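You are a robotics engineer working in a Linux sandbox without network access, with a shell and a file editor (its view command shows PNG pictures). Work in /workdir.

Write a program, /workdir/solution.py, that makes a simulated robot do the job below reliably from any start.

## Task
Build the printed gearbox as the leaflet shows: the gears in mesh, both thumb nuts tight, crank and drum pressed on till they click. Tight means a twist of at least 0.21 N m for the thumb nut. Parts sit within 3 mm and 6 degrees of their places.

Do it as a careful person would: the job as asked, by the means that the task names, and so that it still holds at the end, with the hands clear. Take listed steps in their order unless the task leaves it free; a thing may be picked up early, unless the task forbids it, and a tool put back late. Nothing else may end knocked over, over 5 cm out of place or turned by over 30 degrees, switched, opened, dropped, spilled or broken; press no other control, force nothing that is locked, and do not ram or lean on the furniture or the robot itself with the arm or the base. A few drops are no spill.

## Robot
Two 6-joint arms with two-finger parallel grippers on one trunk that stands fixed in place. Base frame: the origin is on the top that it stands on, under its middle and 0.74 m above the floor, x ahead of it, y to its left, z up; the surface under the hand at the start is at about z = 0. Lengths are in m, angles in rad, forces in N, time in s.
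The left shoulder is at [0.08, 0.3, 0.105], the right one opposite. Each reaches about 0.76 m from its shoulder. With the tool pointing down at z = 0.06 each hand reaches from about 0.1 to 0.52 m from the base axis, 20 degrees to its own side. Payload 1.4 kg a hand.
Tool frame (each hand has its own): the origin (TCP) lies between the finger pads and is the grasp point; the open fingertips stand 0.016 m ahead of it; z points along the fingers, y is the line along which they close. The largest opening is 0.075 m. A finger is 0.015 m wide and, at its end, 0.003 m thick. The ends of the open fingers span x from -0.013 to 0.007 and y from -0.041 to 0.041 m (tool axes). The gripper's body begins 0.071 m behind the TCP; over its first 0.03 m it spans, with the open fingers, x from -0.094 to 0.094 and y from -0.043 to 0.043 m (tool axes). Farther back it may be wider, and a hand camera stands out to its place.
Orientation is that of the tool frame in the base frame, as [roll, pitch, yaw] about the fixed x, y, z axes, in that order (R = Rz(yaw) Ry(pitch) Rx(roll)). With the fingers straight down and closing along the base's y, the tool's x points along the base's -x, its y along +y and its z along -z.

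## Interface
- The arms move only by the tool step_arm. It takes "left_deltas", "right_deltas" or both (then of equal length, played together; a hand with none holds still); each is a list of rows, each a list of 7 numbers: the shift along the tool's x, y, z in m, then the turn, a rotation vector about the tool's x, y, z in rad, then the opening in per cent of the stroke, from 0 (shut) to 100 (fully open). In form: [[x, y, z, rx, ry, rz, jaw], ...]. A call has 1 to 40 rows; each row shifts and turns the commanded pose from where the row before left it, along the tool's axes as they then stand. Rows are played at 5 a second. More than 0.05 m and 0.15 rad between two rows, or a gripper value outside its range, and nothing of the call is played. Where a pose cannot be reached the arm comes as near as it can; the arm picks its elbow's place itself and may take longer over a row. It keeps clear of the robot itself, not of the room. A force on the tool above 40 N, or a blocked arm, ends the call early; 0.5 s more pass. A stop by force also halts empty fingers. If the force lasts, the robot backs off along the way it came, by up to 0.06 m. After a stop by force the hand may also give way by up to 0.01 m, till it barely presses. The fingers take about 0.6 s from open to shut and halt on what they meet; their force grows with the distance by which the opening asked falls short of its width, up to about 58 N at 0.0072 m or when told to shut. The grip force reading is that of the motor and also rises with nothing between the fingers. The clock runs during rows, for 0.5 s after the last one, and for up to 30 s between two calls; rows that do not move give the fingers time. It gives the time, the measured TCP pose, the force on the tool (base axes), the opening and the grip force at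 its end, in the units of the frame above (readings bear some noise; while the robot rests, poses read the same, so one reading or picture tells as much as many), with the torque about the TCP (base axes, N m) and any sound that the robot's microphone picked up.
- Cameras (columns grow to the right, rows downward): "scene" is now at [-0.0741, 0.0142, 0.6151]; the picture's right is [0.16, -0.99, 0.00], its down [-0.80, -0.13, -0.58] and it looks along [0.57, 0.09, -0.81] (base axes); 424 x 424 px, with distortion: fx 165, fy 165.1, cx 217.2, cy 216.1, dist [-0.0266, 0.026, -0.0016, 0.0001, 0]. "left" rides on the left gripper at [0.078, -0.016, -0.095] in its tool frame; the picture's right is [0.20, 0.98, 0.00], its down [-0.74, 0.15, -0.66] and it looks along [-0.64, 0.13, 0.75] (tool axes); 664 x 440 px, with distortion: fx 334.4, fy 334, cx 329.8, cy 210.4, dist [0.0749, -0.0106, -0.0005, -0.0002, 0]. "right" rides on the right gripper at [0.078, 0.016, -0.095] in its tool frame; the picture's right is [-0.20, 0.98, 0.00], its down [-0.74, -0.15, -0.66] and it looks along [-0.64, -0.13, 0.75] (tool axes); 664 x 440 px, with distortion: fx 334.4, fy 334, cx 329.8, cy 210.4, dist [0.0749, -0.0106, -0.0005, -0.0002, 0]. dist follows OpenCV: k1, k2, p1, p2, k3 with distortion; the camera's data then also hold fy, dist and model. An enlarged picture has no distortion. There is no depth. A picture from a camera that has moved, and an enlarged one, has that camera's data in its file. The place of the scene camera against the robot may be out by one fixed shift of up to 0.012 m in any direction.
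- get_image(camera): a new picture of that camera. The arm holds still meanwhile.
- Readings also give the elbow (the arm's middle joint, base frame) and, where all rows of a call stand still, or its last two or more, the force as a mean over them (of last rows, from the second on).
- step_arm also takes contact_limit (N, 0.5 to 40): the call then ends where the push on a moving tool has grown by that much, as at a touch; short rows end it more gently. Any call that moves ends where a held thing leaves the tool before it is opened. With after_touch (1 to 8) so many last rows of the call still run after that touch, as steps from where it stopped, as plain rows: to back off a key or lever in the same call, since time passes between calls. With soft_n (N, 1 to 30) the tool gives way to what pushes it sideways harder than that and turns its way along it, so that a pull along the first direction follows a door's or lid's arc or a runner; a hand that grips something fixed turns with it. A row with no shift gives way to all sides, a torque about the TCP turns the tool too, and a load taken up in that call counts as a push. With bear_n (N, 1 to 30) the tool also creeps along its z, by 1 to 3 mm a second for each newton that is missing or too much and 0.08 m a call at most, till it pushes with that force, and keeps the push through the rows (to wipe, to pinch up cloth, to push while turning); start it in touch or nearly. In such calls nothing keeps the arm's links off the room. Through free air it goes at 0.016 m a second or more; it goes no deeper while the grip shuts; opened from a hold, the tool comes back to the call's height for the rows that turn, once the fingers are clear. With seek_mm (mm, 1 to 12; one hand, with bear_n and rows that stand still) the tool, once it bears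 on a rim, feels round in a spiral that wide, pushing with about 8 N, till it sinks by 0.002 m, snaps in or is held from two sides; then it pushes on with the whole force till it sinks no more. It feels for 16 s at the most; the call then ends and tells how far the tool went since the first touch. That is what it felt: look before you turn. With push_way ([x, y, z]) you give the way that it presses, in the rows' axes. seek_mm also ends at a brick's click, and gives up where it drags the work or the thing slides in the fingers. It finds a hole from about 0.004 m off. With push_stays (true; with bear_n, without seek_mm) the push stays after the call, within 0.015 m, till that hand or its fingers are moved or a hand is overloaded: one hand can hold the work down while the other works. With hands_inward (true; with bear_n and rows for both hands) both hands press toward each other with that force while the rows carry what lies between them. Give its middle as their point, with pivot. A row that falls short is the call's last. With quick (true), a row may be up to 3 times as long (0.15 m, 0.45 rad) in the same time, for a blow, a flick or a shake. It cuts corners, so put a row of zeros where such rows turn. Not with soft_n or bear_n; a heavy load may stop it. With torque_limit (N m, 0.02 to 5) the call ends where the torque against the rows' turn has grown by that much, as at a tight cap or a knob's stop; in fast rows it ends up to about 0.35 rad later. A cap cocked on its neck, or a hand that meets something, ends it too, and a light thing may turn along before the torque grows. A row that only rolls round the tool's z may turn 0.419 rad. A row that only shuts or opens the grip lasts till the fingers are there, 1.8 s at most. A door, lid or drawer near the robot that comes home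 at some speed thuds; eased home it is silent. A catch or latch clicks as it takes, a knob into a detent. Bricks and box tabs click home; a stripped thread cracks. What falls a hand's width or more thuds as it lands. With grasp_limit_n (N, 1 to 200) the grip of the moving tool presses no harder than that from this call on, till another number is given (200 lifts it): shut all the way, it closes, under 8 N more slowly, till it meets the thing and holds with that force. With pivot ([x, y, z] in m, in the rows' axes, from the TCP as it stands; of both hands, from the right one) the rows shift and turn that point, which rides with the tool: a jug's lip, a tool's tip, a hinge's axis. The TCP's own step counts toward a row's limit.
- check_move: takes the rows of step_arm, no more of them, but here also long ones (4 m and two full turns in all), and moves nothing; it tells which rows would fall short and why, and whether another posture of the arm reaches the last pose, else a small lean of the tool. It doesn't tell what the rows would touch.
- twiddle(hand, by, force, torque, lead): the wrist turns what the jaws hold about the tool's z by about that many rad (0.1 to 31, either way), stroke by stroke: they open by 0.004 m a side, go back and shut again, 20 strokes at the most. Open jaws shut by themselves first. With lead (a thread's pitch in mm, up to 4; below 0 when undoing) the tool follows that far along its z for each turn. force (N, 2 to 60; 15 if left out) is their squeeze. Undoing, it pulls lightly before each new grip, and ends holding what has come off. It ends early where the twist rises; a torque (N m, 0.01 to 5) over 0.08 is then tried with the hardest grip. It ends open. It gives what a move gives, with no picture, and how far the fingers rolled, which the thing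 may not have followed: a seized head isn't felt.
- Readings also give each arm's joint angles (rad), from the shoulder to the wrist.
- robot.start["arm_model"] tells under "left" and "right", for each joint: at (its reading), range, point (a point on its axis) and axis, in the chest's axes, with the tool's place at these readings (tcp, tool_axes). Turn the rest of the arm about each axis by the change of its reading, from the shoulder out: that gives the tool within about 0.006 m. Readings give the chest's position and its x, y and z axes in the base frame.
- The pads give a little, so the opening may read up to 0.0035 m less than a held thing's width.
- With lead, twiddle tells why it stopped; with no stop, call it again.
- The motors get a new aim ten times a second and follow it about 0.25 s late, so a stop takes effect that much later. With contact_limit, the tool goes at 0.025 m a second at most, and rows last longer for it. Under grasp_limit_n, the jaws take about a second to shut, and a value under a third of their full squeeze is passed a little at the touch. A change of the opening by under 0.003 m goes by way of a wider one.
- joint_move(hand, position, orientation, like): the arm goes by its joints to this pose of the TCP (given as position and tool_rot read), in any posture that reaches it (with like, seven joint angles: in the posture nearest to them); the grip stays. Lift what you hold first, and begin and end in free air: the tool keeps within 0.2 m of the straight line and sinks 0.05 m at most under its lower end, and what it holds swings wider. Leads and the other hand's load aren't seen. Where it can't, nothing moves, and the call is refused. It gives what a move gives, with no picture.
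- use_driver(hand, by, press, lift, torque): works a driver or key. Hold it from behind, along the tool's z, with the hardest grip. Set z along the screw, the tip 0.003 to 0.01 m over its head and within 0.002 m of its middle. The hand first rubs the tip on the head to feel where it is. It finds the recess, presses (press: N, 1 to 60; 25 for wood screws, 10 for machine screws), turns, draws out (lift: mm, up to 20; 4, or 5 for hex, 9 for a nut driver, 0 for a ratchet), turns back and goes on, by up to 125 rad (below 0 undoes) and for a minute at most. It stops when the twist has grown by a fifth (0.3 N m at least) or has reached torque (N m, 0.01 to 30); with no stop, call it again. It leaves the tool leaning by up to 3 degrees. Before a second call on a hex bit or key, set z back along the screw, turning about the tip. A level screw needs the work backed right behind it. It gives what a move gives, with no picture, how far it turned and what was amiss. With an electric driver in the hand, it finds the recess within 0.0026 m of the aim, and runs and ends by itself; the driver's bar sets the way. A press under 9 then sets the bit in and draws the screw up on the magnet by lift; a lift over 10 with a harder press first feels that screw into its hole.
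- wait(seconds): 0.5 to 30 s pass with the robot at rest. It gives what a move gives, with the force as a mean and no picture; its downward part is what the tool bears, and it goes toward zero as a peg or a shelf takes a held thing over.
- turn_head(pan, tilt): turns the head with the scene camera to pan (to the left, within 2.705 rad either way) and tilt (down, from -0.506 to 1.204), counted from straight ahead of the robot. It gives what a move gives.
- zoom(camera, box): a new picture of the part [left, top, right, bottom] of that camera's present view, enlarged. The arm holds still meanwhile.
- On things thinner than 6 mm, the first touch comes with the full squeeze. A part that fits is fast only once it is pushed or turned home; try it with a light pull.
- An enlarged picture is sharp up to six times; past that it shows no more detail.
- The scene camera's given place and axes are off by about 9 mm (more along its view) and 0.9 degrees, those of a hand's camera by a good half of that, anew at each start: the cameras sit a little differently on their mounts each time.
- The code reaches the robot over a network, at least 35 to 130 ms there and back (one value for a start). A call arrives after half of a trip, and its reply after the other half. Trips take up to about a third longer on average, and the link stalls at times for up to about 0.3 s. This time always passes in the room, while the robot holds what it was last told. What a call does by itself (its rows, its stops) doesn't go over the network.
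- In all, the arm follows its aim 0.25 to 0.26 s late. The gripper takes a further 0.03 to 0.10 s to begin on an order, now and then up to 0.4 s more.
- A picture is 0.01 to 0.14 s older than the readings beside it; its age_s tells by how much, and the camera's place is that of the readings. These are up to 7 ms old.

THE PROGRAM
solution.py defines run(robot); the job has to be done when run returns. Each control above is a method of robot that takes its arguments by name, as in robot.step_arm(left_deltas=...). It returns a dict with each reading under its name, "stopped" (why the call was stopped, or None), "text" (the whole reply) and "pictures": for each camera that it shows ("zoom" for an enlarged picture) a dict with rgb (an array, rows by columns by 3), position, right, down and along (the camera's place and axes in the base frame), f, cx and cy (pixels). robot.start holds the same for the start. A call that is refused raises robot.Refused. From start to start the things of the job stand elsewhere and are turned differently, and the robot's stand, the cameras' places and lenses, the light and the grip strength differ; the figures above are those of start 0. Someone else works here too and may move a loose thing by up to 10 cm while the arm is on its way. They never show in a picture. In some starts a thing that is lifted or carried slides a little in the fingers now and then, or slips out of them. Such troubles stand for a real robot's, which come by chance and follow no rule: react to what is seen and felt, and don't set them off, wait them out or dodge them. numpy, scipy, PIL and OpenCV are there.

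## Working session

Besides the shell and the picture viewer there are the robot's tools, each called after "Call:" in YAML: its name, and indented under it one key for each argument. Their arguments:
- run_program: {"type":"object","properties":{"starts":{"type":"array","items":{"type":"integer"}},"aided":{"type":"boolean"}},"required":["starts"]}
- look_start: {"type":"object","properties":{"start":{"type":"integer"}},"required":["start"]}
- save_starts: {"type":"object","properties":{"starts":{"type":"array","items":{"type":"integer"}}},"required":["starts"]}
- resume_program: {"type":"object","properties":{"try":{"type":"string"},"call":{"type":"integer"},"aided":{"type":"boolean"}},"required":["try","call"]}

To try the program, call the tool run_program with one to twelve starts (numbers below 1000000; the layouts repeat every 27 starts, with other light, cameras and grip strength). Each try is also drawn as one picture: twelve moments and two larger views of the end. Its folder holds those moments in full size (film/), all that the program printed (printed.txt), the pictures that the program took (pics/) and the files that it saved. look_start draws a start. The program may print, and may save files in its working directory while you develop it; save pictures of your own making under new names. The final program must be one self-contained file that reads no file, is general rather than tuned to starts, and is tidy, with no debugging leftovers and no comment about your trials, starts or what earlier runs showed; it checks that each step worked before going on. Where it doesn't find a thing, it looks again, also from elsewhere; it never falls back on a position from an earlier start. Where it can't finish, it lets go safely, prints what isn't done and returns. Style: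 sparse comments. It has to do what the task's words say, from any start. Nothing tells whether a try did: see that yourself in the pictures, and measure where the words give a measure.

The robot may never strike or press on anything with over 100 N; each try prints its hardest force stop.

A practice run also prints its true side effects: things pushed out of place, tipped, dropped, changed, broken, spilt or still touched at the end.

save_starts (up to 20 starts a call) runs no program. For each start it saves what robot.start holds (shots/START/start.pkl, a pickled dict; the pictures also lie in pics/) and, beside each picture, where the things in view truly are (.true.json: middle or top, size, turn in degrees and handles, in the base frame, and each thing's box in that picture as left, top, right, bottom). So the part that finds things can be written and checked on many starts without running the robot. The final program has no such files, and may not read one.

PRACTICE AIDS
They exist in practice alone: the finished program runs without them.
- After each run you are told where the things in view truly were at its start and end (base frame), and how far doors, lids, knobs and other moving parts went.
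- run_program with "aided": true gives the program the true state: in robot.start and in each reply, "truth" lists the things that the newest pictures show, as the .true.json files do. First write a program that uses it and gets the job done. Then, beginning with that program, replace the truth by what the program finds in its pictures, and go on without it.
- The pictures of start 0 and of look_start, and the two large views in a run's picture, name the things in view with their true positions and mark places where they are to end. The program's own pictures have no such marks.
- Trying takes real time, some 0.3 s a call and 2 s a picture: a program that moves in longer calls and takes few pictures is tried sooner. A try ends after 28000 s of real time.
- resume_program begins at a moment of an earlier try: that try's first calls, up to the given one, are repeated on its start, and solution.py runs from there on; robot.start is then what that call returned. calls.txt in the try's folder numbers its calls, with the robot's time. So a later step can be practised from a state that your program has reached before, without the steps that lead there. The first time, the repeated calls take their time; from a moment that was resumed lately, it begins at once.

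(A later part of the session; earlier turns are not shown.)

```bash
cd /workdir && cat src/a_geom.py src/b_vision.py src/c_parts.py
```

```text
"""Builds the printed gearbox. Lengths are in mm, poses are 4 x 4 matrices."""
import re
from collections import namedtuple
from itertools import accumulate

import cv2
import numpy as np
from scipy.linalg import eigh
from scipy.spatial import ConvexHull
from scipy.spatial.transform import Rotation

UP = np.array([0., 0., 1.])
DEG = np.pi / 180


def rot(w):
    w = np.asarray(w, float)
    if w.ndim == 1:
        return cv2.Rodrigues(w)[0]
    return Rotation.from_rotvec(w.reshape(-1, 3)).as_matrix().reshape(*w.shape, 3)


def rotvec(R):
    return Rotation.from_matrix(R).as_rotvec()


def pose(p=(0, 0, 0), R=np.eye(3)):
    T = np.zeros(np.broadcast_shapes(np.shape(p)[:-1], R.shape[:-2]) + (4, 4))
    T[..., :3, :3], T[..., :3, 3], T[..., 3, 3] = R, p, 1
    return T


def flat(x, y, z=0., yaw=0.):
    return pose((x, y, z), rot(np.multiply.outer(yaw, UP)))


def inv(T):
    return pose(-T[:3, :3].T @ T[:3, 3], T[:3, :3].T)


def apply(T, X):
    if T.ndim == 2:
        return np.asarray(X, float) @ T[:3, :3].T + T[:3, 3]
    return np.asarray(X, float) @ T[..., :3, :3].swapaxes(-1, -2) + T[..., None, :3, 3]


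def shifted(T, d):
    return pose(T[..., :3, 3] + d, T[..., :3, :3])


def spun(T, centre, angle):
    """T turned clockwise, as seen from above, about the upright through centre."""
    return flat(*centre, -np.asarray(angle)) @ pose(-centre) @ T


def twist(T):
    return np.r_[rotvec(T[:3, :3]), T[:3, 3]]


def untwist(x):
    return pose(x[3:], rot(x[:3]))


def adjoint(T):
    R = T[:3, :3]
    return np.block([[R, 0 * R], [np.cross(T[:3, 3], R.T).T, R]])


def between(A, B, count):
    """Poses on the straight way from A to B, both included."""
    k = np.linspace(0, 1, count)[:, None]
    return pose(A[:3, 3] + k * (B[:3, 3] - A[:3, 3]), A[:3, :3] @ rot(k * rotvec(A[:3, :3].T @ B[:3, :3])))


def unit(v):
    return v / np.maximum(np.linalg.norm(v, axis=-1, keepdims=True), 1e-12)


def wrap(a, period=2 * np.pi):
    return (a + period / 2) % period - period / 2


def yaw_of(T):
    return np.arctan2(T[1, 0], T[0, 0])


def lean_of(T):
    return np.arccos(np.clip(T[2, 2], -1, 1))


def swing(a, b):
    """The smallest rotation that takes the direction a to b."""
    c = np.cross(a, b)
    return rot(unit(c) * np.arctan2(np.linalg.norm(c), a @ b))


def tool_down(yaw, tilt=0.):
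    """Fingers down, the camera looking toward yaw; a positive tilt points the fingers that way too."""
    return rot(UP * yaw) @ rot((0, -tilt, 0)) @ np.diag([-1., 1., -1.])


class Chain:
    """Kinematics of one arm. Joints: turret, shoulder, elbow, wrist pitch, wrist swing, roll."""
    USED = [0, 1, 3, 4, 5, 6]
    SQUARE = np.array([0, 0, 1, 1, 1, 0]) * np.pi / 2

    def __init__(self, model, chest):
        at, self.limits, point, axis = (np.array(model[k], float)[self.USED] for k in ('at', 'range', 'point', 'axis'))
        self.limits[2, 0] = .4
        self.zero, self.points, self.axes = at, point * 1e3 + chest, unit(axis)
        self.tcp = pose(np.array(model['tcp']) * 1e3 + chest, Rotation.from_matrix(np.array(model['tool_axes']).T).as_matrix())
        self.tcp, (self.points, self.axes) = self.forward(self.SQUARE), self.lines(self.SQUARE)
        self.zero, self.sense = self.SQUARE, np.sign(self.axes[0, 2])
        foot, shoulder, elbow, pitch, hinge, roll = self.points
        self.foot = foot[:2]
        self.shoulder = np.array([shoulder[0] - foot[0], shoulder[2]])
        self.upper, self.fore = elbow[2] - shoulder[2], (pitch - elbow)[[0, 2]]
        self.drop = pitch[2] - hinge[2]
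        self.wrist = apply(inv(self.tcp), (roll[0], roll[1], hinge[2]))

    def links(self, q):
        """How each link has moved from the square posture."""
        R = rot(self.axes * (q - self.zero)[..., None])
        turns = np.moveaxis(pose(self.points - (R @ self.points[..., None])[..., 0], R), -3, 0)
        return list(accumulate(turns, np.matmul))

    def forward(self, q):
        return self.links(q)[5] @ self.tcp

    def lines(self, q):
        M = np.array(self.links(q))
        return apply(M, self.points[:, None])[:, 0], (M[:, :3, :3] @ self.axes[..., None])[..., 0]

    def levers(self, q):
        """How much farther out than usual the weight hangs from shoulder, elbow and wrist."""
        slope = q[..., 1] + q[..., 2] - np.pi / 2
        hand = 150 * np.cos(slope + q[..., 3])
        fore = self.fore[0] * np.cos(slope) + self.fore[1] * np.sin(slope) + .6 * hand
        return np.stack([self.upper * np.sin(q[..., 1]) + fore - 350, fore - 250, hand], -1) / 300

    def solve(self, T):
        """Joint angles for one pose or a stack of poses; NaN where the arm is too short."""
        R = T[..., :3, :3]
        w = T[..., :3, 3] + R @ self.wrist
        bearing = np.arctan2(w[..., 1] - self.foot[1], w[..., 0] - self.foot[0])
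        c, s = np.cos(bearing), np.sin(bearing)
        out, side = np.stack([c, s, 0 * c], -1), np.stack([-s, c, 0 * c], -1)
        z = R[..., 2]
        tilt = np.arctan2((z * out).sum(-1), -z[..., 2])
        r = np.hypot(w[..., 0] - self.foot[0], w[..., 1] - self.foot[1]) - self.drop * np.sin(tilt) - self.shoulder[0]
        h = w[..., 2] + self.drop * np.cos(tilt) - self.shoulder[1]
        a, b, d = self.upper, np.hypot(*self.fore), np.hypot(r, h)
        with np.errstate(invalid='ignore'):
            q1 = np.arctan2(r, h) - np.arccos((a * a + d * d - b * b) / (2 * a * d))
            q2 = np.arccos((d * d - a * a - b * b) / (2 * a * b)) + np.arctan2(self.fore[1], self.fore[0])
        hinge = out * np.cos(tilt)[..., None] + UP * np.sin(tilt)[..., None]
        q4 = np.pi / 2 - self.sense * np.arcsin(np.clip((z * side).sum(-1), -1, 1))
        q5 = self.sense * np.arctan2((hinge * R[..., 1]).sum(-1), -(hinge * R[..., 0]).sum(-1))
        return np.stack([self.sense * bearing, q1, q2, np.pi - tilt - q1 - q2, q4, q5], -1)

    def margin(self, q):
        """Distance to the nearest joint limit; negative where the pose is out of reach."""
        return np.nan_to_num(np.minimum(q - self.limits[:, 0], self.limits[:, 1] - q).min(-1), nan=-1.)


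# The usual log chroma (R/G, B/G) of the table, and that of each material against it.
TABLE = (.11, -.23)
HUES = {'grey': (-.11, .21), 'yellow': (.10, -.93), 'brass': (.15, -.58), 'orange': (.58, -.60),
        'green': (-.75, -.30), 'blue': (-.52, .73)}
COLOURS = ['table', 'white', 'black', *HUES]


def ramp(x, low, high):
    return np.clip((x - low) / (high - low), 0, 1)


def sample(image, P):
    P = P.astype(np.float32)
    return cv2.remap(image, P[..., 0], P[..., 1], cv2.INTER_LINEAR, borderMode=cv2.BORDER_REPLICATE)


def camera_of(picture):
    axes = np.array([picture['right'], picture['down'], picture['along']]).T
    return pose(np.array(picture['position']) * 1e3, Rotation.from_matrix(axes).as_matrix())


class View:
    """An undistorted picture, the pose of its camera, and the pixels that are of no use."""

    def __init__(self, picture, table=TABLE):
        self.rgb, self.f, self.centre = picture['rgb'], picture['f'], np.array([picture['cx'], picture['cy']])
        self.camera, self.size = camera_of(picture), np.array(self.rgb.shape[1::-1])
        self.sharp = cv2.GaussianBlur(self.rgb.astype(np.float32), (0, 0), .6)
        log = np.log(cv2.GaussianBlur(self.sharp, (0, 0), .8) + 4)
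        chroma, level = log[..., [0, 2]] - log[..., 1:2], log.mean(2)
        self.table = np.array(table, np.float32)
        few = chroma[::5, ::5].reshape(-1, 2)
        for width in (.08, .06, .05, .05):
            near = np.linalg.norm(few - self.table, axis=1) < width
            if near.mean() > .08:
                self.table = few[near].mean(0)
        self.chroma, self.maps = chroma - self.table, {}
        weight = self.colour('table')
        mean = float((weight * level).sum() / weight.sum()) if weight.mean() > .02 else 4.5
        for blur in (14, 4):
            small = [cv2.GaussianBlur(cv2.resize(a, None, fx=.125, fy=.125, interpolation=cv2.INTER_AREA), (0, 0), blur)
                     for a in (weight * level, weight)]
            self.level = level - cv2.resize((small[0] + .02 * mean) / (small[1] + .02), tuple(map(int, self.size)))
            weight = weight * (self.level > -.45)
        self.blind = np.zeros(self.rgb.shape[:2], np.uint8)

    def colour(self, name):
        """How well each pixel matches a material, from 0 to 1."""
        if name not in self.maps:
            if name == 'table':
                p = ramp(np.linalg.norm(self.chroma, axis=2), .16, .09)
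            elif name == 'white':
                along = self.chroma @ unit(np.float32(HUES['grey']))
                p = ramp(along, .05, .12) * ramp(np.linalg.norm(self.chroma - np.float32(HUES['grey']), axis=2), .3, .22) * ramp(self.level, -.9, -.6)
            elif name == 'black':
                p = ramp(np.linalg.norm(self.chroma - np.float32(HUES['grey']) * .7, axis=2), .45, .3) * ramp(self.level - .2 * (1 - self.colour('table')), -.45, -.75)
            else:
                hue = np.float32(HUES[name])
                along = self.chroma @ unit(hue)
                across = np.abs(self.chroma @ unit(hue[::-1] * np.float32([1, -1])))
                size = np.linalg.norm(hue)
                p = ramp(along, .3 * size, .65 * size) * ramp(across - .3 * along, .12, .04)
                if name == 'grey':
                    p = p * ramp(along, .6, .45)
            self.maps[name] = p.astype(np.float32)
        return self.maps[name]

    def project(self, X):
        return X[..., :2] / np.maximum(X[..., 2:], 5) * self.f + self.centre

    def pixel(self, X):
        return self.project(apply(inv(self.camera), X))

    def ground(self, P, z=0.):
        """Where the rays through the pixels P meet the height z."""
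        P = np.asarray(P, float)
        rays = np.concatenate([(P - self.centre) / self.f, np.ones_like(P[..., :1])], -1) @ self.camera[:3, :3].T
        return self.camera[:3, 3] + rays * (z - self.camera[2, 3]) / np.minimum(rays[..., 2:], -1e-3)

    def paint(self, mask, hulls, T, value=1):
        M = inv(self.camera) @ T
        for vertices in hulls:
            X = apply(M, vertices)
            if X[:, 2].max() > 20:
                P = np.round(np.clip(self.project(X), -2e4, 2e4) * 16).astype(np.int32)
                cv2.fillConvexPoly(mask, cv2.convexHull(P), value, shift=4)
        return mask

    def hide(self, hulls, T, margin):
        """Marks what stands in the way as blind, with a margin in pixels."""
        mask = self.paint(np.zeros_like(self.blind), hulls, T)
        self.blind |= cv2.distanceTransform(1 - mask, cv2.DIST_L2, 3) <= margin

    def hide_balls(self, centres, radii):
        for X, r in zip(apply(inv(self.camera), centres), radii):
            if X[2] > r:
                cv2.circle(self.blind, np.round(self.project(X)).astype(int).tolist(), int(r * self.f * np.linalg.norm(X) / X[2] ** 2), 1, -1)

    def usable(self, P, border=3):
        inside = ((P > border) & (P < self.size - 1 - border)).all(-1)
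        x, y = np.moveaxis(np.clip(np.round(P), 0, self.size - 1).astype(int), -1, 0)
        return inside & (self.blind[y, x] == 0)


class Shape:
    """Convex solids (vertices, colour, whether their creases show; None for one that only hides others)
    and flat outlines (points, colour within)."""

    def __init__(self, solids, outlines=()):
        self.solids, self.outlines = list(solids), list(outlines)
        self.hulls = [np.array(s[0], float) for s in self.solids]
        self.colours = np.array([COLOURS.index(s[1]) if s[1] else -1 for s in self.solids])
        edges, planes = [], []
        for vertices, colour, (_, _, creases) in zip(self.hulls, self.colours, self.solids):
            hull = ConvexHull(vertices)
            planes.append(hull.equations[np.unique(hull.equations.round(3), axis=0, return_index=True)[1]])
            i, k = np.nonzero(hull.neighbors > np.arange(len(hull.neighbors))[:, None])
            n1, n2 = hull.equations[i, :3], hull.equations[hull.neighbors[i, k], :3]
            a, b = vertices[hull.simplices[i, (k + 1) % 3]], vertices[hull.simplices[i, (k + 2) % 3]]
            bend = (n1 * n2).sum(1)
            edges.append(np.c_[a, b, n1, n2, bool(creases) & (bend < .5), np.full(len(a), colour), np.zeros(len(a))][(bend < .99999) & (creases is not None)])
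        for points, colour in self.outlines:
            a = np.array(points, float)
            b = np.roll(a, -1, 0)
            out = unit(np.cross(b - a, UP))
            edges.append(np.c_[a, b, UP + 0 * a, out, np.zeros(len(a)), np.full(len(a), COLOURS.index(colour) if colour else -1), np.ones(len(a))])
        self.edges = np.vstack(edges)
        self.planes, self.first = np.vstack(planes).astype(np.float32), np.cumsum([0] + [len(p) for p in planes[:-1]])
        self.vertices = np.vstack(self.hulls)
        self.middle = (self.vertices.min(0) + self.vertices.max(0)) / 2
        self.radius = np.linalg.norm(self.vertices - self.middle, axis=1).max()
        ways = np.array([(np.cos(a), np.sin(a), z) for a in np.arange(12) * np.pi / 6 for z in (-2, 2)])
        self.outermost = self.vertices[np.unique((self.vertices @ ways.T).argmax(0))]

    def placed(self, T):
        return Shape([(apply(T, v), *rest) for v, *rest in self.solids], [(apply(T, v), c) for v, c in self.outlines])

    def __add__(self, other):
        return Shape(self.solids + other.solids, self.outlines + other.outlines)

    def crossing(self, X, eye, shrink):
        """Where each ray from the eye (0) through X (1) enters each solid; infinite for a miss."""
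        start = (self.planes[:, :3] @ eye + self.planes[:, 3] + shrink).astype(np.float32)
        slope = (X - eye).astype(np.float32) @ self.planes[:, :3].T
        t = -start / np.where(np.abs(slope) < 1e-9, 1e-9, slope)
        enter = np.maximum.reduceat(np.where(slope < 0, t, -np.inf), self.first, axis=1)
        leave = np.minimum.reduceat(np.where(slope < 0, np.inf, t), self.first, axis=1)
        return np.where(enter < leave, enter, np.inf)

    def marks(self, view, T, spacing):
        """Points on the visible edges, their outward normals across the line of sight, and the colour
        within wherever the edge parts it from another one (else -1)."""
        M = inv(view.camera) @ T
        eye, e = inv(M)[:3, 3], self.edges
        front = [((eye - e[:, :3]) * e[:, k:k + 3]).sum(1) > 0 for k in (6, 9)]
        rim = np.where(e[:, 14] > 0, front[0], front[0] != front[1])
        keep = rim | (front[0] & front[1] & (e[:, 12] > 0))
        e, rim = e[keep], rim[keep]
        ends = [apply(M, e[:, k:k + 3]) for k in (0, 3)]
        depth = np.maximum(np.maximum(ends[0][:, 2], ends[1][:, 2]), 60)
        length = np.linalg.norm(np.cross(e[:, 3:6] - e[:, :3], unit(e[:, :3] - eye)), axis=1) * view.f / depth
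        run = np.r_[0, np.cumsum(length)]
        at = np.interp(np.arange(spacing / 2, run[-1], spacing), run, np.arange(len(run)))
        i = at.astype(int)
        e, rim = e[i], rim[i]
        X = e[:, :3] + (e[:, 3:6] - e[:, :3]) * (at - i)[:, None]
        keep = view.usable(view.project(apply(M, X))) & (apply(M, X)[:, 2] > 30)
        e, rim, X = e[keep], rim[keep], X[keep]
        N = unit(np.cross(e[:, 3:6] - e[:, :3], X - eye))
        N *= np.where((N * (e[:, 9:12] + e[:, 6:9] * (1 - e[:, 14:]))).sum(1) < 0, -1, 1)[:, None]
        keep = self.crossing(X + .1 * N, eye, .08).min(1, initial=np.inf) > 1
        e, rim, X, N = e[keep], rim[keep], X[keep], N[keep]
        behind = self.crossing(X + .7 * N, eye, 0)
        same = np.isfinite(behind).any(1) & (self.colours[behind.argmin(1)] == e[:, 13])
        return X, N, np.where(rim & (~same | (e[:, 14] > 0)), e[:, 13], -1).astype(int)


def find_edges(view, P, n, colour, reach, by_colour):
    """Looks along the normals n from the pixels P for the best edge; gives its offset and its weight."""
    step = max(.5, reach / 16)
    lag = 2 if by_colour else 1
    pad = 6
    k = step * np.arange(-np.ceil(reach / step) - pad, np.ceil(reach / step) + pad + 1)
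    Q = P[:, None] + n[:, None] * k[:, None]
    side = n[:, None, ::-1] * [1, -1] * 1.5
    strip = (sample(view.sharp, Q) + sample(view.sharp, Q + side) + sample(view.sharp, Q - side)) / 3
    ahead = lambda a, d: a[:, pad + d:a.shape[1] - pad + d]
    change = ahead(strip, lag) - ahead(strip, -lag)
    grey = change.mean(2, keepdims=True)
    strength = np.sqrt(grey[..., 0] ** 2 + 1.5 * ((change - grey) ** 2).sum(2))
    light = (ahead(strip, 4) + ahead(strip, -4)).mean(2) / 2 + 20
    score = np.tanh(strength / light / .25)
    for c in set(colour) - {-1}:
        p = sample(view.colour(COLOURS[c]), Q[colour == c])
        drop = np.clip((ahead(p, -6) + ahead(p, -3) - ahead(p, 3) - ahead(p, 6)) / 2, 0, 1)
        score[colour == c] = drop * (.3 + score[colour == c]) if by_colour else (.25 + drop) * score[colour == c] * 1.5
    if by_colour:
        score[colour < 0] = 0
    k = k[pad:-pad]
    rank = score * (1 + 1e-3 * strength) * np.exp(-.5 * (k / (.8 * reach)) ** 2) * ahead(view.usable(Q), 0)
    if not by_colour:
        rank[:, 1:-1] *= (strength[:, 1:-1] >= strength[:, :-2]) & (strength[:, 1:-1] >= strength[:, 2:])
    j, i = 1 + rank[:, 1:-1].argmax(1), np.arange(len(P))
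    a, b, c = (strength[i, j + d] for d in (-1, 0, 1))
    offset = k[j] + step * np.clip(.5 * (a - c) / np.minimum(a - 2 * b + c, -1e-6), -.5, .5)
    return offset, np.minimum(2 * score[i, j], 1) * (rank[i, j] > 0)


class Fit:
    """The pose of a shape in a view, found from a guess by its edges.

    The guess is trusted to sigma: turns about the shape's x, y, z (degrees), then shifts along them.
    reach is how far off, in pixels, the guess may lie."""

    def __init__(self, view, shape, guess, sigma, reach, start=None, spacing=5):
        self.T, self.share, self.count, self.support, self.cover = guess if start is None else start, 0., 0, 0., np.eye(6) * 1e6
        prior = np.diag(1 / (np.array(sigma) * np.repeat([DEG, 1], 3)) ** 2)
        reaches = [r for r in reach * .62 ** np.arange(12) if r > 3.5] + [3.5, 3, 2.5]
        made = np.inf
        for reach in reaches:
            if reach < made * .45 or reach == 3:
                X, N, colour = shape.marks(view, self.T, spacing * (2 if reach > 8 else 1))
                made = reach
            if len(X) < 12:
                self.share = 0.
                return
            M = inv(view.camera) @ self.T
            P = view.project(apply(M, X))
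            n = unit(view.project(apply(M, X + .1 * N)) - P)
            offset, weight = find_edges(view, P, n, colour, reach, reach > 8)
            Q = P + n * offset[:, None]
            for scale in np.array([.6, .35, .2, .2]) * reach:
                M = inv(view.camera) @ self.T
                Y = apply(M, X)
                miss = ((Q - view.project(Y)) * n).sum(1)
                push = (np.c_[n, -(n * Y[:, :2]).sum(1) / Y[:, 2]] * view.f / Y[:, 2:]) @ M[:3, :3]
                J = np.c_[np.cross(X, push), push]
                w = weight / (1 + (miss / scale) ** 2) ** 2 / scale ** 2 * min(.5, 40 / len(X))
                H = J.T @ (J * w[:, None]) + prior
                d = np.linalg.solve(H, J.T @ (w * miss) + prior @ twist(inv(self.T) @ guess))
                self.T = self.T @ untwist(d)
        good = weight * (np.abs(miss) < 1.2)
        outer = colour >= 0 if (colour >= 0).sum() > 10 else colour < 99
        self.all = good.mean()  #DEV
        self.share, self.count, self.cover = good[outer].mean(), good.sum(), np.linalg.inv(H)
        borne, offered = (J.T @ (J * w[:, None]) for w in (good, np.ones(len(J))))
        self.support = eigh(borne + 20 * prior, offered + 40 * prior, eigvals_only=True)[0]
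        self.X, self.miss, self.weight, self.colour, self.Q, self.n, self.M = X, miss, weight, colour, Q, n, inv(view.camera) @ self.T  #DEV

    def spread(self, point):
        """The standard error of a point of the shape."""
        J = np.c_[np.cross(np.eye(3), point).T, np.eye(3)]
        return np.sqrt(np.linalg.eigvalsh(J @ self.cover @ J.T).max())


def match(view, shape, T, colour, radius):
    """Slides the silhouette at T over the picture by up to radius pixels; gives the scores and their pixels."""
    P = view.pixel(apply(T, shape.vertices))
    span = np.ptp(P, axis=0)
    zoom = min(1., 36 / span.min(), 160 / span.max())
    rim = int(np.clip(.16 * span.min() * zoom, 2, 6))
    corner, play = P.min(0) - (rim + 1) / zoom, int(radius * zoom) + 1
    size = (span * zoom + 2 * rim + 4).astype(int)

    def stencil(hulls):
        mask = np.zeros(size[::-1], np.uint8)
        for hull in hulls:
            cv2.fillConvexPoly(mask, cv2.convexHull(np.round((view.pixel(apply(T, hull)) - corner) * zoom * 16).astype(np.int32)), 1, shift=4)
        return mask

    def contrast(image, inner, outer):
        warp = lambda a: cv2.warpAffine(a, np.c_[np.eye(2) * zoom, play - corner * zoom], tuple(map(int, size + 2 * play)))
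        seen = warp(1 - view.blind.astype(np.float32))
        image = warp(cv2.blur(image, (int(1 / zoom) | 1,) * 2)) * seen
        mean = lambda a, mask: cv2.matchTemplate(a, (mask / max(mask.sum(), 1)).astype(np.float32), cv2.TM_CCORR)
        return np.subtract(*[mean(image, mask) / np.maximum(mean(seen, mask), .6) for mask in (inner, outer)])

    mask = stencil(shape.hulls)
    scores = contrast(view.colour(colour), mask, cv2.dilate(mask, cv2.getStructuringElement(cv2.MORPH_ELLIPSE, (2 * rim + 1,) * 2)) - mask)
    if colour == 'white' and T[2, 2] > .9:
        # A white tube hardly stands out from the table, but its bore does from its top.
        bore = shape.outlines[0][0]
        face, hole = stencil([bore * (1.5, 1.5, 1)]) - stencil([bore]), stencil([bore * (.7, .7, 1)])
        scores = np.sqrt(np.clip(scores, 0, 1) * np.clip(contrast(view.level, face, hole) / .55, 0, 1))
    shift = (np.stack(np.meshgrid(*[np.arange(2 * play + 1)] * 2), -1) - play) / zoom
    return scores, view.pixel(apply(T, shape.middle)) + shift


def circle(r, z, x=0., y=0., n=40):
    a = np.arange(n) * 2 * np.pi / n
    return np.c_[x + r * np.cos(a), y + r * np.sin(a), np.full(n, z)]


def rod(r, z0, z1, c0=0., c1=0., x=0., y=0., n=40):
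    """A cylinder with the chamfers c0 and c1."""
    return np.vstack([circle(a, z, x, y, n) for a, z in ((r - c0, z0), (r, z0 + c0), (r, z1 - c1), (r - c1, z1))])


def box(xs, ys, zs):
    return np.array([(x, y, z) for x in xs for y in ys for z in zs], float)


def slab(x, y, z, c0=.5, c1=.5):
    return np.vstack([box((c - x, x - c), (c - y, y - c), [h]) for c, h in ((c0, 0), (0, c0), (0, z - c1), (c1, z))])


def teeth(count, sections, z, phase=0.):
    """Sections of a tooth: radius, half width, half height."""
    one = np.vstack([box([r], (-w, w), (z - h, z + h)) for r, w, h in sections])
    return [apply(flat(0, 0, 0, phase + k * 2 * np.pi / count), one) for k in range(count)]


def wheel(z):
    return [rod(21.8, z, z + 10, .3, .3)] + teeth(20, [(21.3, 2.1, 3.3), (24.4, 1.8, 3.4), (27.4, .6, 3.5), (21.3, .3, 5), (25, .3, 4.4)], z + 5)


def pinion(z, phase=0.):
    return teeth(10, [(9, 1.3, 4.4), (12.3, 1.7, 4.1), (14.85, .5, 4.2), (9, .3, 5), (12.6, .3, 4.8)], z + 5, phase)


def solid(colour, hulls, holes=()):
    return Shape([(v, colour, False) for v in hulls], [(h, None) for h in holes])


PINS = dict(zip('ABCD', [(38.1 * (k - 1.5), 0.) for k in range(4)]))
POSTS = {'threaded 1': (-105.15, -17.), 'plain 1': (-105.15, 17.), 'plain 2': (105.15, -17.), 'threaded 2': (105.15, 17.)}
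SPOTS = {**PINS, **POSTS}
TOPS = {'A': 42, 'B': 54, 'C': 54, 'D': 42, 'threaded 1': 66, 'threaded 2': 66, 'plain 1': 54, 'plain 2': 54}
LABELS = [(np.array([(x0, -43, 12), (x0 + 44, -43, 12), (x0 + 44, -32, 12), (x0, -32, 12)]), c)
          for x0, c in ((-79.15, 'orange'), (35.15, 'green'))]
BASE_LINES = LABELS + [(box((-124.8, 124.8), (-44.8, 44.8), [11.85])[[0, 2, 3, 1]], None)]

SHAPES = {
    'base': Shape([(slab(125, 45, 12, 1.7), 'grey', False)] + [(rod(4, 11, TOPS[k], 0, 1, *SPOTS[k], 24), None, False) for k in SPOTS], BASE_LINES),
    'cover': Shape([(slab(118, 28, 8), 'grey', True)], [(circle(8.6 if k in 'AD' else 4.6, 8, *SPOTS[k]), None) for k in SPOTS]),
    'pillar': solid('white', [rod(8, 0, 34, .5, .5)], [circle(4.75, 34)]),
    'long spacer': solid('black', [rod(8, 0, 22, .5, .5)], [circle(4.6, 22)]),
    'short spacer': solid('yellow', [rod(8, 0, 11, .5, .5)], [circle(4.75, 11)]),
    'thumb nut': solid('brass', [rod(13.25, 4.7, 14), rod(8, 0, 8)] + teeth(18, [(13.05, 1.7, 4.65), (14, .6, 4.65)], 9.35), [circle(4.35, 14)]),
    'winding drum': solid('green', [rod(20, 0, 3, .5, .5), rod(20, 15, 18, .5, .5), rod(14, 1, 17)], [circle(5.2, 18)]),
    'crank': solid('orange', [rod(11, 0, 12, .6, .6), rod(7, 0, 30, .5, 2, 28), box((8, 28), (-6.8, 6.8), (.5, 7.5))], [circle(5.2, 12)]),
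    'input pinion': solid('orange', [rod(9.45, 0, 10, .3, .3), rod(8, 9, 44.5, 0, .5), rod(4.8, 40, 56, 0, 1.3)] + pinion(0)),
    'output gear': solid('green', wheel(0) + [rod(8, 9, 22.2, 0, .6), rod(4.8, 20, 34, 0, 1.3)]),
    'double gear': solid('blue', wheel(0) + [rod(9.45, 9, 22, 0, .4)] + pinion(11.2, 9 * DEG), [circle(4.3, 22)]),
}


def fingers(gap):
    tip = np.vstack([box((-2.9, 7), (.45, 2.2), [16]), box((-33.2, 7.7), (.75, 9.65), [-25])])
    root = np.vstack([box((-14.5, 7.2), (.75, .9), [2]), box((-58.3, 8.3), (2.65, 24.1), (-55.2, -75))])
    return [(v + (0, gap / 2, 0)) * (1, side, 1) for v in (tip, root) for side in (1, -1)]


PALM = box((-95, 12), (-56, 56), (-68, -90))


def hand_balls(gap, eye):
    """Balls (x, y, z, radius) over the fingers and around the gripper's body and its camera."""
    balls = []
    for z, back, thick, r in ((16, -5, 2.5, 0), (11, -9, 3.5, 0), (5, -14, 4.5, 0), (-2, -20, 6, 0), (-10, -27, 7.5, .5),
                              (-19, -36, 10, 1), (-29, -46, 13.5, 2), (-41, -60, 19, 4), (-55, -76, 24, 6)):
        xs = np.linspace(back, 7.5, min(int((7.5 - back) / 7) + 2, 7))
        balls += [(x, side * (gap / 2 + y), z, r) for x in xs for y in (.5, thick) for side in (1, -1)]
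    balls += [(x, y, -78, 20) for x in (-84, -56, -28, 0) for y in (-42, -14, 14, 42)]
    balls += [(-44, 0, -108, 38), (-44, 0, -140, 38), (*eye, 24), (50, eye[1], -100, 15), (25, eye[1], -100, 15)]
    return np.array(balls)
```

```bash
cd /workdir && cat src/d_arm.py src/e_find.py
```

```text
class Stopped(Exception):
    """A move ended before its goal."""


class Calibration:
    """A Kalman filter over what the readings leave out. For each arm: the camera's mount, six joint offsets
    and three sags. Then the scene camera's mount, and the turn and place of the gearbox base."""
    BASE = slice(36, 39)

    def __init__(self):
        arm = np.r_[[.5 * DEG] * 3, 3.5, 3.5, 4.5, np.array([2.5] * 6 + [1.3, 1.3, 1.]) * DEG]
        self.x, self.cover = np.zeros(39), np.diag(np.r_[arm, arm, [.8 * DEG] * 3, 7, 7, 10, 0, 0, 0] ** 2)

    @property
    def base(self):
        yaw, x, y = self.x[self.BASE]
        return flat(x, y, 0, yaw)

    def set_base(self, T):
        self.x[self.BASE], self.cover[self.BASE], self.cover[:, self.BASE] = (yaw_of(T), *T[:2, 3]), 0, 0
        self.loosen_base(10, 40)

    def loosen_base(self, degrees, mm):
        self.cover[self.BASE, self.BASE] += np.diag([degrees * DEG, mm, mm]) ** 2

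    def update(self, H, miss, noise):
        S = H @ self.cover @ H.T
        surprise = miss @ np.linalg.solve(S + noise, miss) / len(miss)
        gain = np.linalg.solve(S + noise * max(1, surprise / 3), H @ self.cover).T
        self.x += gain @ miss
        self.cover -= gain @ H @ self.cover
        self.cover = (self.cover + self.cover.T) / 2


class Camera:
    """A camera whose true pose is learnt from what it sees."""

    def __init__(self, robot, name, calibration, states):
        self.robot, self.name, self.calibration, self.states = robot, name, calibration, states
        self.lens, self.table = robot.start['pictures'][name], TABLE

    @property
    def slip(self):
        return untwist(self.calibration.x[self.states[:6]])

    def zoom(self, point, span):
        """The whole picture, or span mm around a point."""
        lens, size = self.lens, np.array(self.lens['rgb'].shape[1::-1])
        corner, extent = np.zeros(2), size
        if point is not None:
            X = apply(inv(self.camera), point)
            ray = X[:2] / max(X[2], 20)
            extent = size * np.clip(2 * span * lens['f'] / max(X[2], 20) / size[1], 1 / 6, 1)
            middle = ray * (1 + lens['dist'][0] * min(ray @ ray, 1)) * lens['f'] + (lens['cx'], lens['cy'])
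            corner = np.clip(middle - extent / 2, 0, size - extent)
        return self.robot.zoom(camera=self.name, box=[float(v) for v in (*corner, *(corner + extent))])

    def twists(self):
        """How the camera moves in the room with each state of the calibration."""
        G = np.zeros((6, len(self.calibration.x)))
        G[:, self.states[:6]] = adjoint(self.camera)
        return G

    def effects(self, T, is_base):
        """How something at T seems to move, along its own axes, with each state of the calibration."""
        H = -adjoint(inv(T)) @ self.twists()
        if is_base:
            H[2, -3], H[3:5, -2:] = 1, T[:2, :2].T
        return H

    def doubt(self, T, is_base=False):
        H = self.effects(T, is_base)
        return np.sqrt(np.diag(H @ self.calibration.cover @ H.T)) / np.repeat([DEG, 1], 3)

    def learn(self, view, fit, is_base=False):
        """Takes in the sight of the base, or of something upright on the table; gives its pose after that."""
        expected = self.calibration.base if is_base else flat(*fit.T[:2, 3], 0, yaw_of(fit.T))
        H = self.effects(expected, is_base)
        play = H[:, self.states[6:12]] * .13 * DEG
        use = np.arange(6) if is_base else np.array([0, 1, 5])
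        noise = fit.cover * (1 if is_base else 4) + play @ play.T + np.diag([.1 * DEG] * 3 + [.4] * 3) ** 2
        self.calibration.update(H[use], twist(inv(expected) @ fit.T)[use], noise[np.ix_(use, use)])
        seen = inv(view.camera) @ fit.T
        view.camera = self.camera
        return view.camera @ seen


class Head(Camera):
    def __init__(self, robot, calibration):
        super().__init__(robot, 'scene', calibration, np.arange(30, 36))
        self.mount = camera_of(self.lens)

    @property
    def camera(self):
        return self.mount @ self.slip

    def look(self, point=None, span=0.):
        view = View(self.zoom(point, span)['pictures']['zoom'], self.table)
        self.mount, view.camera = view.camera, view.camera @ self.slip
        if point is None:
            self.table = view.table
        return view


class Arm(Camera):
    """One arm and its camera. Its poses and joint angles are the true ones, as far as they are known."""
    PLAY = np.array([.14, 0, 0, 0, .14, 0]) * DEG
    LAG = np.array([.08, .25, .2, .4, .5, .55]) * DEG + PLAY

    def __init__(self, robot, hand, calibration):
        super().__init__(robot, hand, calibration, np.arange(15) + (0 if hand == 'left' else 15))
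        self.chain = Chain(robot.start['arm_model'][hand], np.array(robot.start['chest position']) * 1e3)
        self.angles, self.slack, self.bias, self.lag = np.zeros((4, 6))
        self.held, self.adrift, self.heard = None, False, ''
        self.read(robot.start)
        self.command, self.opening = self.reading, 75.
        self.mount = inv(self.reading) @ camera_of(self.lens)
        self.limbs = self.cover_limbs()

    def cover_limbs(self):
        """Balls (x, y, z, radius) around the upper arm, the forearm and the wrist in the square posture."""
        _, shoulder, elbow, pitch, hinge, roll = self.chain.points
        axis = np.array([roll[0], roll[1], hinge[2]])
        runs = [[(shoulder + 60 * UP, elbow, 6, 44)], [(elbow + 50 * UP, pitch, 7, 42)], [(pitch - 40 * UP, axis, 2, 38), (axis, axis + (76, 0, 0), 4, 40)]]
        return [np.vstack([np.c_[np.linspace(a, b, n), np.full(n, r)] for a, b, n, r in link]) for link in runs]

    def balls(self, q, gap=None):
        """Centres and radii of balls around the arm: as it is, with its load, or else empty and open by gap."""
        M, hand = self.chain.links(q), hand_balls(gap or self.gap, self.mount[:3, 3])
        if self.held and gap is None:
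            corners = SHAPES[self.held.kind].outermost
            hand = np.vstack([hand, np.c_[apply(self.held.T, corners), np.ones(len(corners))]])
        parts = [(M[5] @ self.chain.tcp, hand), *zip(M[1:4], self.limbs)]
        return np.concatenate([apply(T, b[:, :3]) for T, b in parts], -2), np.concatenate([b[:, 3] for _, b in parts])

    def read(self, reply):
        get = lambda name: np.array(reply[f'{self.name}_{name}'])
        self.note(pose(get('position') * 1e3, Rotation.from_euler('xyz', get('tool_rot')).as_matrix()), get('joint angles')[Chain.USED])
        self.gap, self.force, self.torque = get('finger_gap') * 1e3, get('wrist_force'), get('torque')
        self.heard += ''.join(re.findall('heard: .*', reply['text']))
        return reply

    def note(self, reading, angles):
        self.reading, finer = reading, self.chain.solve(reading)
        self.turn_motors(finer if np.abs(finer - angles).max() < .05 else angles)

    def turn_motors(self, angles):
        self.slack, self.angles = np.clip(self.slack + self.angles - angles, -self.PLAY, self.PLAY), angles

    def error(self, q):
        x = self.calibration.x[self.states[6:]]
        error = x[:6] + 0 * q
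        error[..., 1:4] += x[6:9] * self.chain.levers(q)
        return error

    @property
    def q(self):
        return self.angles + self.error(self.angles) + self.slack

    @property
    def T(self):
        return self.chain.forward(self.q)

    @property
    def eye(self):
        """The camera in the tool's frame."""
        return self.mount @ self.slip

    @property
    def camera(self):
        return self.T @ self.eye

    def margin(self, q):
        return self.chain.margin(q - self.error(q))

    def rows(self, poses):
        """The rows for these poses, rounded as the robot takes them, and where they end."""
        rows, end = [], self.command
        for T in poses:
            turn, shift = np.round(twist(inv(end) @ T).reshape(2, 3) / [[1], [1e3]], 4)
            rows.append([*map(float, shift), *map(float, turn), float(np.clip(self.opening / .75, 0, 100))])
            end = end @ pose(shift * 1e3, rot(turn))
        return rows, end

    def play(self, poses, **options):
        rows, self.command = self.rows(poses)
        reply = self.read(self.robot.step_arm(**{self.name + '_deltas': rows}, **options))
        if reply['stopped'] or 'out of reach' in reply['text']:
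            self.command, self.adrift = self.reading, True
            raise Stopped(reply['stopped'] or 'out of reach')
        return reply

    def follow(self, path, speed=35., spin=.11, free=True, **options):
        """Runs through the joint angles of path, gently at both ends, making up for the joints' friction."""
        path = np.vstack([self.q, path])
        path = np.vstack([np.linspace(a, b, 8, endpoint=False) for a, b in zip(path, path[1:])] + [path[-1]])
        T = self.chain.forward(path)
        turn = np.linalg.norm(rotvec(T[:-1, :3, :3].swapaxes(1, 2) @ T[1:, :3, :3]), axis=1)
        run = np.r_[0, np.cumsum(np.maximum(np.linalg.norm(np.diff(T[:, :3, 3], axis=0), axis=1) / speed, turn / spin) + 1e-9)]
        count = int(run[-1] + 2) if run[-1] < 2 else int(run[-1] + 3.3)
        pace = np.minimum(.33 * np.minimum(np.arange(count) + 1, count - np.arange(count)), 1)
        goals = np.stack([np.interp(np.cumsum(pace) / pace.sum() * run[-1], run, q) for q in path.T], 1)
        motors, aims = goals - self.error(goals - self.error(goals)), []
        for step, motor in zip(np.diff(goals, axis=0, prepend=path[:1]), motors):
            self.lag = np.clip(self.lag + 8 * step, -self.LAG, self.LAG)
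            aims.append(np.clip(motor + self.lag + self.bias, self.chain.limits[:, 0] + .004, self.chain.limits[:, 1] - .004))
        poses = self.bridged(list(self.chain.forward(np.array(aims + aims[-1:] * (speed < 20)))))
        for motor in motors[:-2]:
            self.turn_motors(motor)
        for k in range(0, len(poses), 40):
            reply = self.play(poses[k:k + 40], **options)
        DEV.setdefault('moves', []).append((self.name, path[0], path[-1], self.q, aims[-1] - self.angles, self.lag, self.bias, free, speed, self.gap))  #DEV
        if free:
            self.bias = np.clip(self.bias + .5 * (path[-1] - self.q), -3 * DEG, 3 * DEG)
        return reply

    def bridged(self, poses):
        """Fills in rows wherever one would be too long."""
        filled = []
        for A, B in zip([self.command, *poses], poses):
            step = twist(inv(A) @ B)
            filled += list(between(A, B, int(max(np.linalg.norm(step[:3]) / .148, np.linalg.norm(step[3:]) / 49)) + 2)[1:])
        return filled

    def line(self, *poses, **options):
        """Straight moves through the poses."""
        way = [between(A, B, int(np.linalg.norm(twist(inv(A) @ B) * np.repeat([200, 1], 3)) / 12) + 2)[1:] for A, B in zip([self.T, *poses], poses)]
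        path = self.chain.solve(np.concatenate(way))
        if self.margin(path).min() < -.02:
            raise Stopped('out of reach')
        return self.follow(path, **options)

    def settle(self, T, point=(0, 0, 0), tolerance=.8, tries=4):
        """Nudges the tool till one of its points is over where it would be at T."""
        for _ in range(tries):
            miss = apply(T, point) - apply(self.T, point)
            if np.hypot(*miss[:2]) < tolerance and abs(miss[2]) < 2.5:
                break
            self.line(T, speed=15)

    def bear(self, force, **options):
        """Lets the tool creep straight down till it pushes with this force."""
        reply = self.play([self.command] * 2, bear_n=force, push_way=list(map(float, -self.T[2, :3])), **options)
        self.reckon()
        return reply

    def reckon(self):
        """Guesses the commanded pose from the readings."""
        self.command, self.adrift = shifted(self.chain.forward(self.angles + self.lag + self.bias), -UP * max(self.force[2], 0) / 3), True

    def regain(self):
        """Tells the arm its pose outright after the robot has shifted the commanded one by itself."""
        if self.adrift:
            angles = np.insert(self.angles, 2, 0.)
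            self.read(self.robot.joint_move(hand=self.name, position=list(map(float, self.command[:3, 3] / 1e3)), like=list(map(float, angles)),
                                            orientation=list(map(float, Rotation.from_matrix(self.command[:3, :3]).as_euler('xyz')))))
            self.adrift = False

    def grip(self, opening):
        self.opening, self.held = opening, None
        self.play([self.command])

    def look(self, point=None, span=0.):
        view = View(self.zoom(point, span)['pictures']['zoom'], self.table)
        self.note(view.camera @ inv(self.mount), self.angles)
        if point is None:
            self.table = view.table
        view.camera = self.camera
        doubt = np.sqrt(np.diag(self.calibration.cover)[self.states[3:5]].max())
        view.hide(fingers(self.gap) + [PALM], self.T, view.f / 115 * (.3 + doubt))
        return view

    def twists(self):
        points, axes = self.chain.lines(self.q)
        joints = np.c_[axes, np.cross(points, axes)].T
        G = super().twists()
        G[:, self.states[6:]] = np.c_[joints, joints[:, 1:4] * self.chain.levers(self.angles)]
        return G

    def find_fingers(self, view):
        """Fixes the camera's mount by the outline of the open fingers."""
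        blind, view.blind = view.blind, 0 * view.blind
        view.hide([PALM], self.T, 25)
        shape = Shape([(v, 'black', False) for v in fingers(self.gap)])
        fit = max((Fit(view, shape, self.T, (.5, .5, .5, 4, 4, 4), reach) for reach in (24, 12)), key=lambda f: f.count)
        view.blind = blind
        if fit.share < .5:
            return False
        H = np.zeros((6, len(self.calibration.x)))
        H[:, self.states[:6]] = -adjoint(self.eye)
        self.calibration.update(H, twist(inv(self.T) @ fit.T), fit.cover + np.diag([.5 * DEG] * 3 + [.7, .4, 1.2]) ** 2)
        view.camera = self.camera
        return True


COLOUR = {kind: COLOURS[shape.colours[0]] for kind, shape in SHAPES.items()}
SILHOUETTES = {**SHAPES, 'base': solid('grey', [slab(125, 45, 12)])}
# The turn after which a part looks the same again; 0 for a round one.
PERIOD = {'base': 360, 'cover': 180, 'crank': 360, 'thumb nut': 20, 'input pinion': 36, 'output gear': 18, 'double gear': 36}
TURNS = {'base': np.arange(0, 180, 6), 'cover': np.arange(0, 180, 5), 'crank': np.arange(0, 360, 20)}


def glimpse(view, kind, guesses, radius):
    """The best silhouette within radius mm of any of the guessed poses: its score and its pose."""
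    shape, best = SILHOUETTES[kind], (0., guesses[0])
    for T in guesses:
        middle = apply(T, shape.middle)
        depth = apply(inv(view.camera), middle)[2]
        if depth < shape.radius * .5 + 50:
            continue
        scores, pixels = match(view, shape, T, COLOUR[kind], radius * view.f / depth)
        at = np.unravel_index(scores.argmax(), scores.shape)
        if scores[at] > best[0]:
            best = scores[at], shifted(T, view.ground(pixels[at], middle[2]) - middle)
    return best


def glimpses(view, kind, allowed, rest=np.eye(4), turns=None):
    """Scores and poses of all that looks like this kind, wherever allowed(points) holds."""
    shape = SILHOUETTES[kind]
    height = apply(rest, shape.middle)[2]
    rows, columns = np.nonzero(((view.colour(COLOUR[kind]) > .6) & (view.blind == 0))[::2, ::2])
    points = view.ground(2. * np.c_[columns, rows], height)
    points = points[allowed(points)]
    step = max(40, shape.radius * .7)
    cells, counts = np.unique(np.round(points[:, :2] / step), axis=0, return_counts=True)
    found = []
    for (x, y), count in zip(cells * step, counts):
        scale = view.f / apply(inv(view.camera), (x, y, 0))[2]
        if count * 4 < .25 * (min(shape.radius, 60) * scale) ** 2:
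            continue
        yaws = np.array(TURNS.get(kind, [0]) if turns is None else turns) * DEG
        guesses = flat(x, y, 0, yaws) @ pose(-apply(rest, shape.middle) * (1, 1, 0)) @ rest
        score, T = glimpse(view, kind, guesses, step * .7)
        if score > .2:
            score, T = glimpse(view, kind, [T], 6)
        if score > .3 and allowed(apply(T, shape.middle)[None])[0]:
            found.append((score, T))
    return found


def middle_of(kind, T):
    return apply(T, SHAPES[kind].middle)


def distinct(sights):
    """Of sights (score, kind, pose, ...) at one place, the best."""
    kept = []
    for sight in sorted(sights, key=lambda s: -s[0]):
        room = lambda s: min(np.ptp(SHAPES[s[1]].vertices[:, 1]) / 2, 28)
        if all(np.hypot(*(middle_of(*sight[1:3]) - middle_of(*s[1:3]))[:2]) > room(sight) + room(s) for s in kept):
            kept.append(sight)
    return kept


def locate(view, kind, T, sigma, reach=2.5, shape=None):
    """The best fit near T, tried at several turns of a toothed part; reach is in mm."""
    spins = {'double gear': 6, 'input pinion': 3, 'output gear': 3, 'thumb nut': 2}.get(kind, 1) if sigma[2] > 5 else 1
    reach = max(6., reach * view.f / max(apply(inv(view.camera), middle_of(kind, T))[2], 50))
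    guesses = [T @ flat(0, 0, 0, k / spins * PERIOD.get(kind, 0) * DEG) for k in range(spins)]
    return max((Fit(view, shape or SHAPES[kind], guess, sigma, reach) for guess in guesses), key=lambda fit: fit.count)


def fit_plate(view, shape, guess, sigma):
    """The fit of a long flat thing, which easily takes one of its edges for another: it is begun from many places."""
    scale = view.f / max(apply(inv(view.camera), guess[:3, 3])[2], 170)
    reach = float(np.clip(2 * max(sigma[3:]) * scale, 7, 70))
    starts = [guess @ flat(u, 0) for u in ((0, 14, -14, 28, -28) if reach > 20 else (0,))]
    fit = max((Fit(view, shape, guess, sigma, reach, start) for start in starts), key=lambda fit: fit.count)
    for step in (3.5, 7, 3.5)[:3 if reach > 20 else 1]:
        rivals = [Fit(view, shape, guess, sigma, 1.4 * step, fit.T @ pose(shift)) for shift in np.vstack([np.eye(3), -np.eye(3)]) * step]
        fit = max([fit, *rivals], key=lambda fit: fit.count)
    return fit


def upright(T):
    return flat(*T[:3, 3], yaw_of(T))


def label_score(view, T):
    """How well the base's two labels show their colours where T puts them."""
    seen = []
    for corners, colour in LABELS:
        P = view.pixel(apply(T, np.linspace(corners[[0, 3]].mean(0), corners[1:3].mean(0), 12)[1:-1]))
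        seen += list(sample(view.colour(colour), P[None])[0][view.usable(P)])
    return np.mean(seen) if len(seen) > 4 else np.nan


def find_base(view, allowed):
    """The fit of the base in a view from afar, or None."""
    for _, _, T in distinct([(score, 'base', T) for score, T in glimpses(view, 'base', allowed) if score > .35]):
        for turn in (0, np.pi):
            fit = locate(view, 'base', T @ flat(0, 0, 0, turn), (1.2, 1.2, 4, 10, 10, 10), 12)
            if fit.share > .6 and fit.support > .3 and label_score(view, fit.T) > .4:
                return fit


def find_parts(view, kinds, allowed):
    """Sights (quality, kind, pose) of upright parts."""
    sights = []
    for kind in kinds:
        for score, _, T in distinct([(score, kind, T) for score, T in glimpses(view, kind, allowed) if score > .45]):
            fit = locate(view, kind, T, (1, 1, 10, 5, 5, 2), 8 if kind == 'cover' else 5)
            sights.append((score * fit.share, kind, flat(*fit.T[:2, 3], 0, yaw_of(fit.T))))
    return [sight for sight in sights if sight[0] > .25]
```

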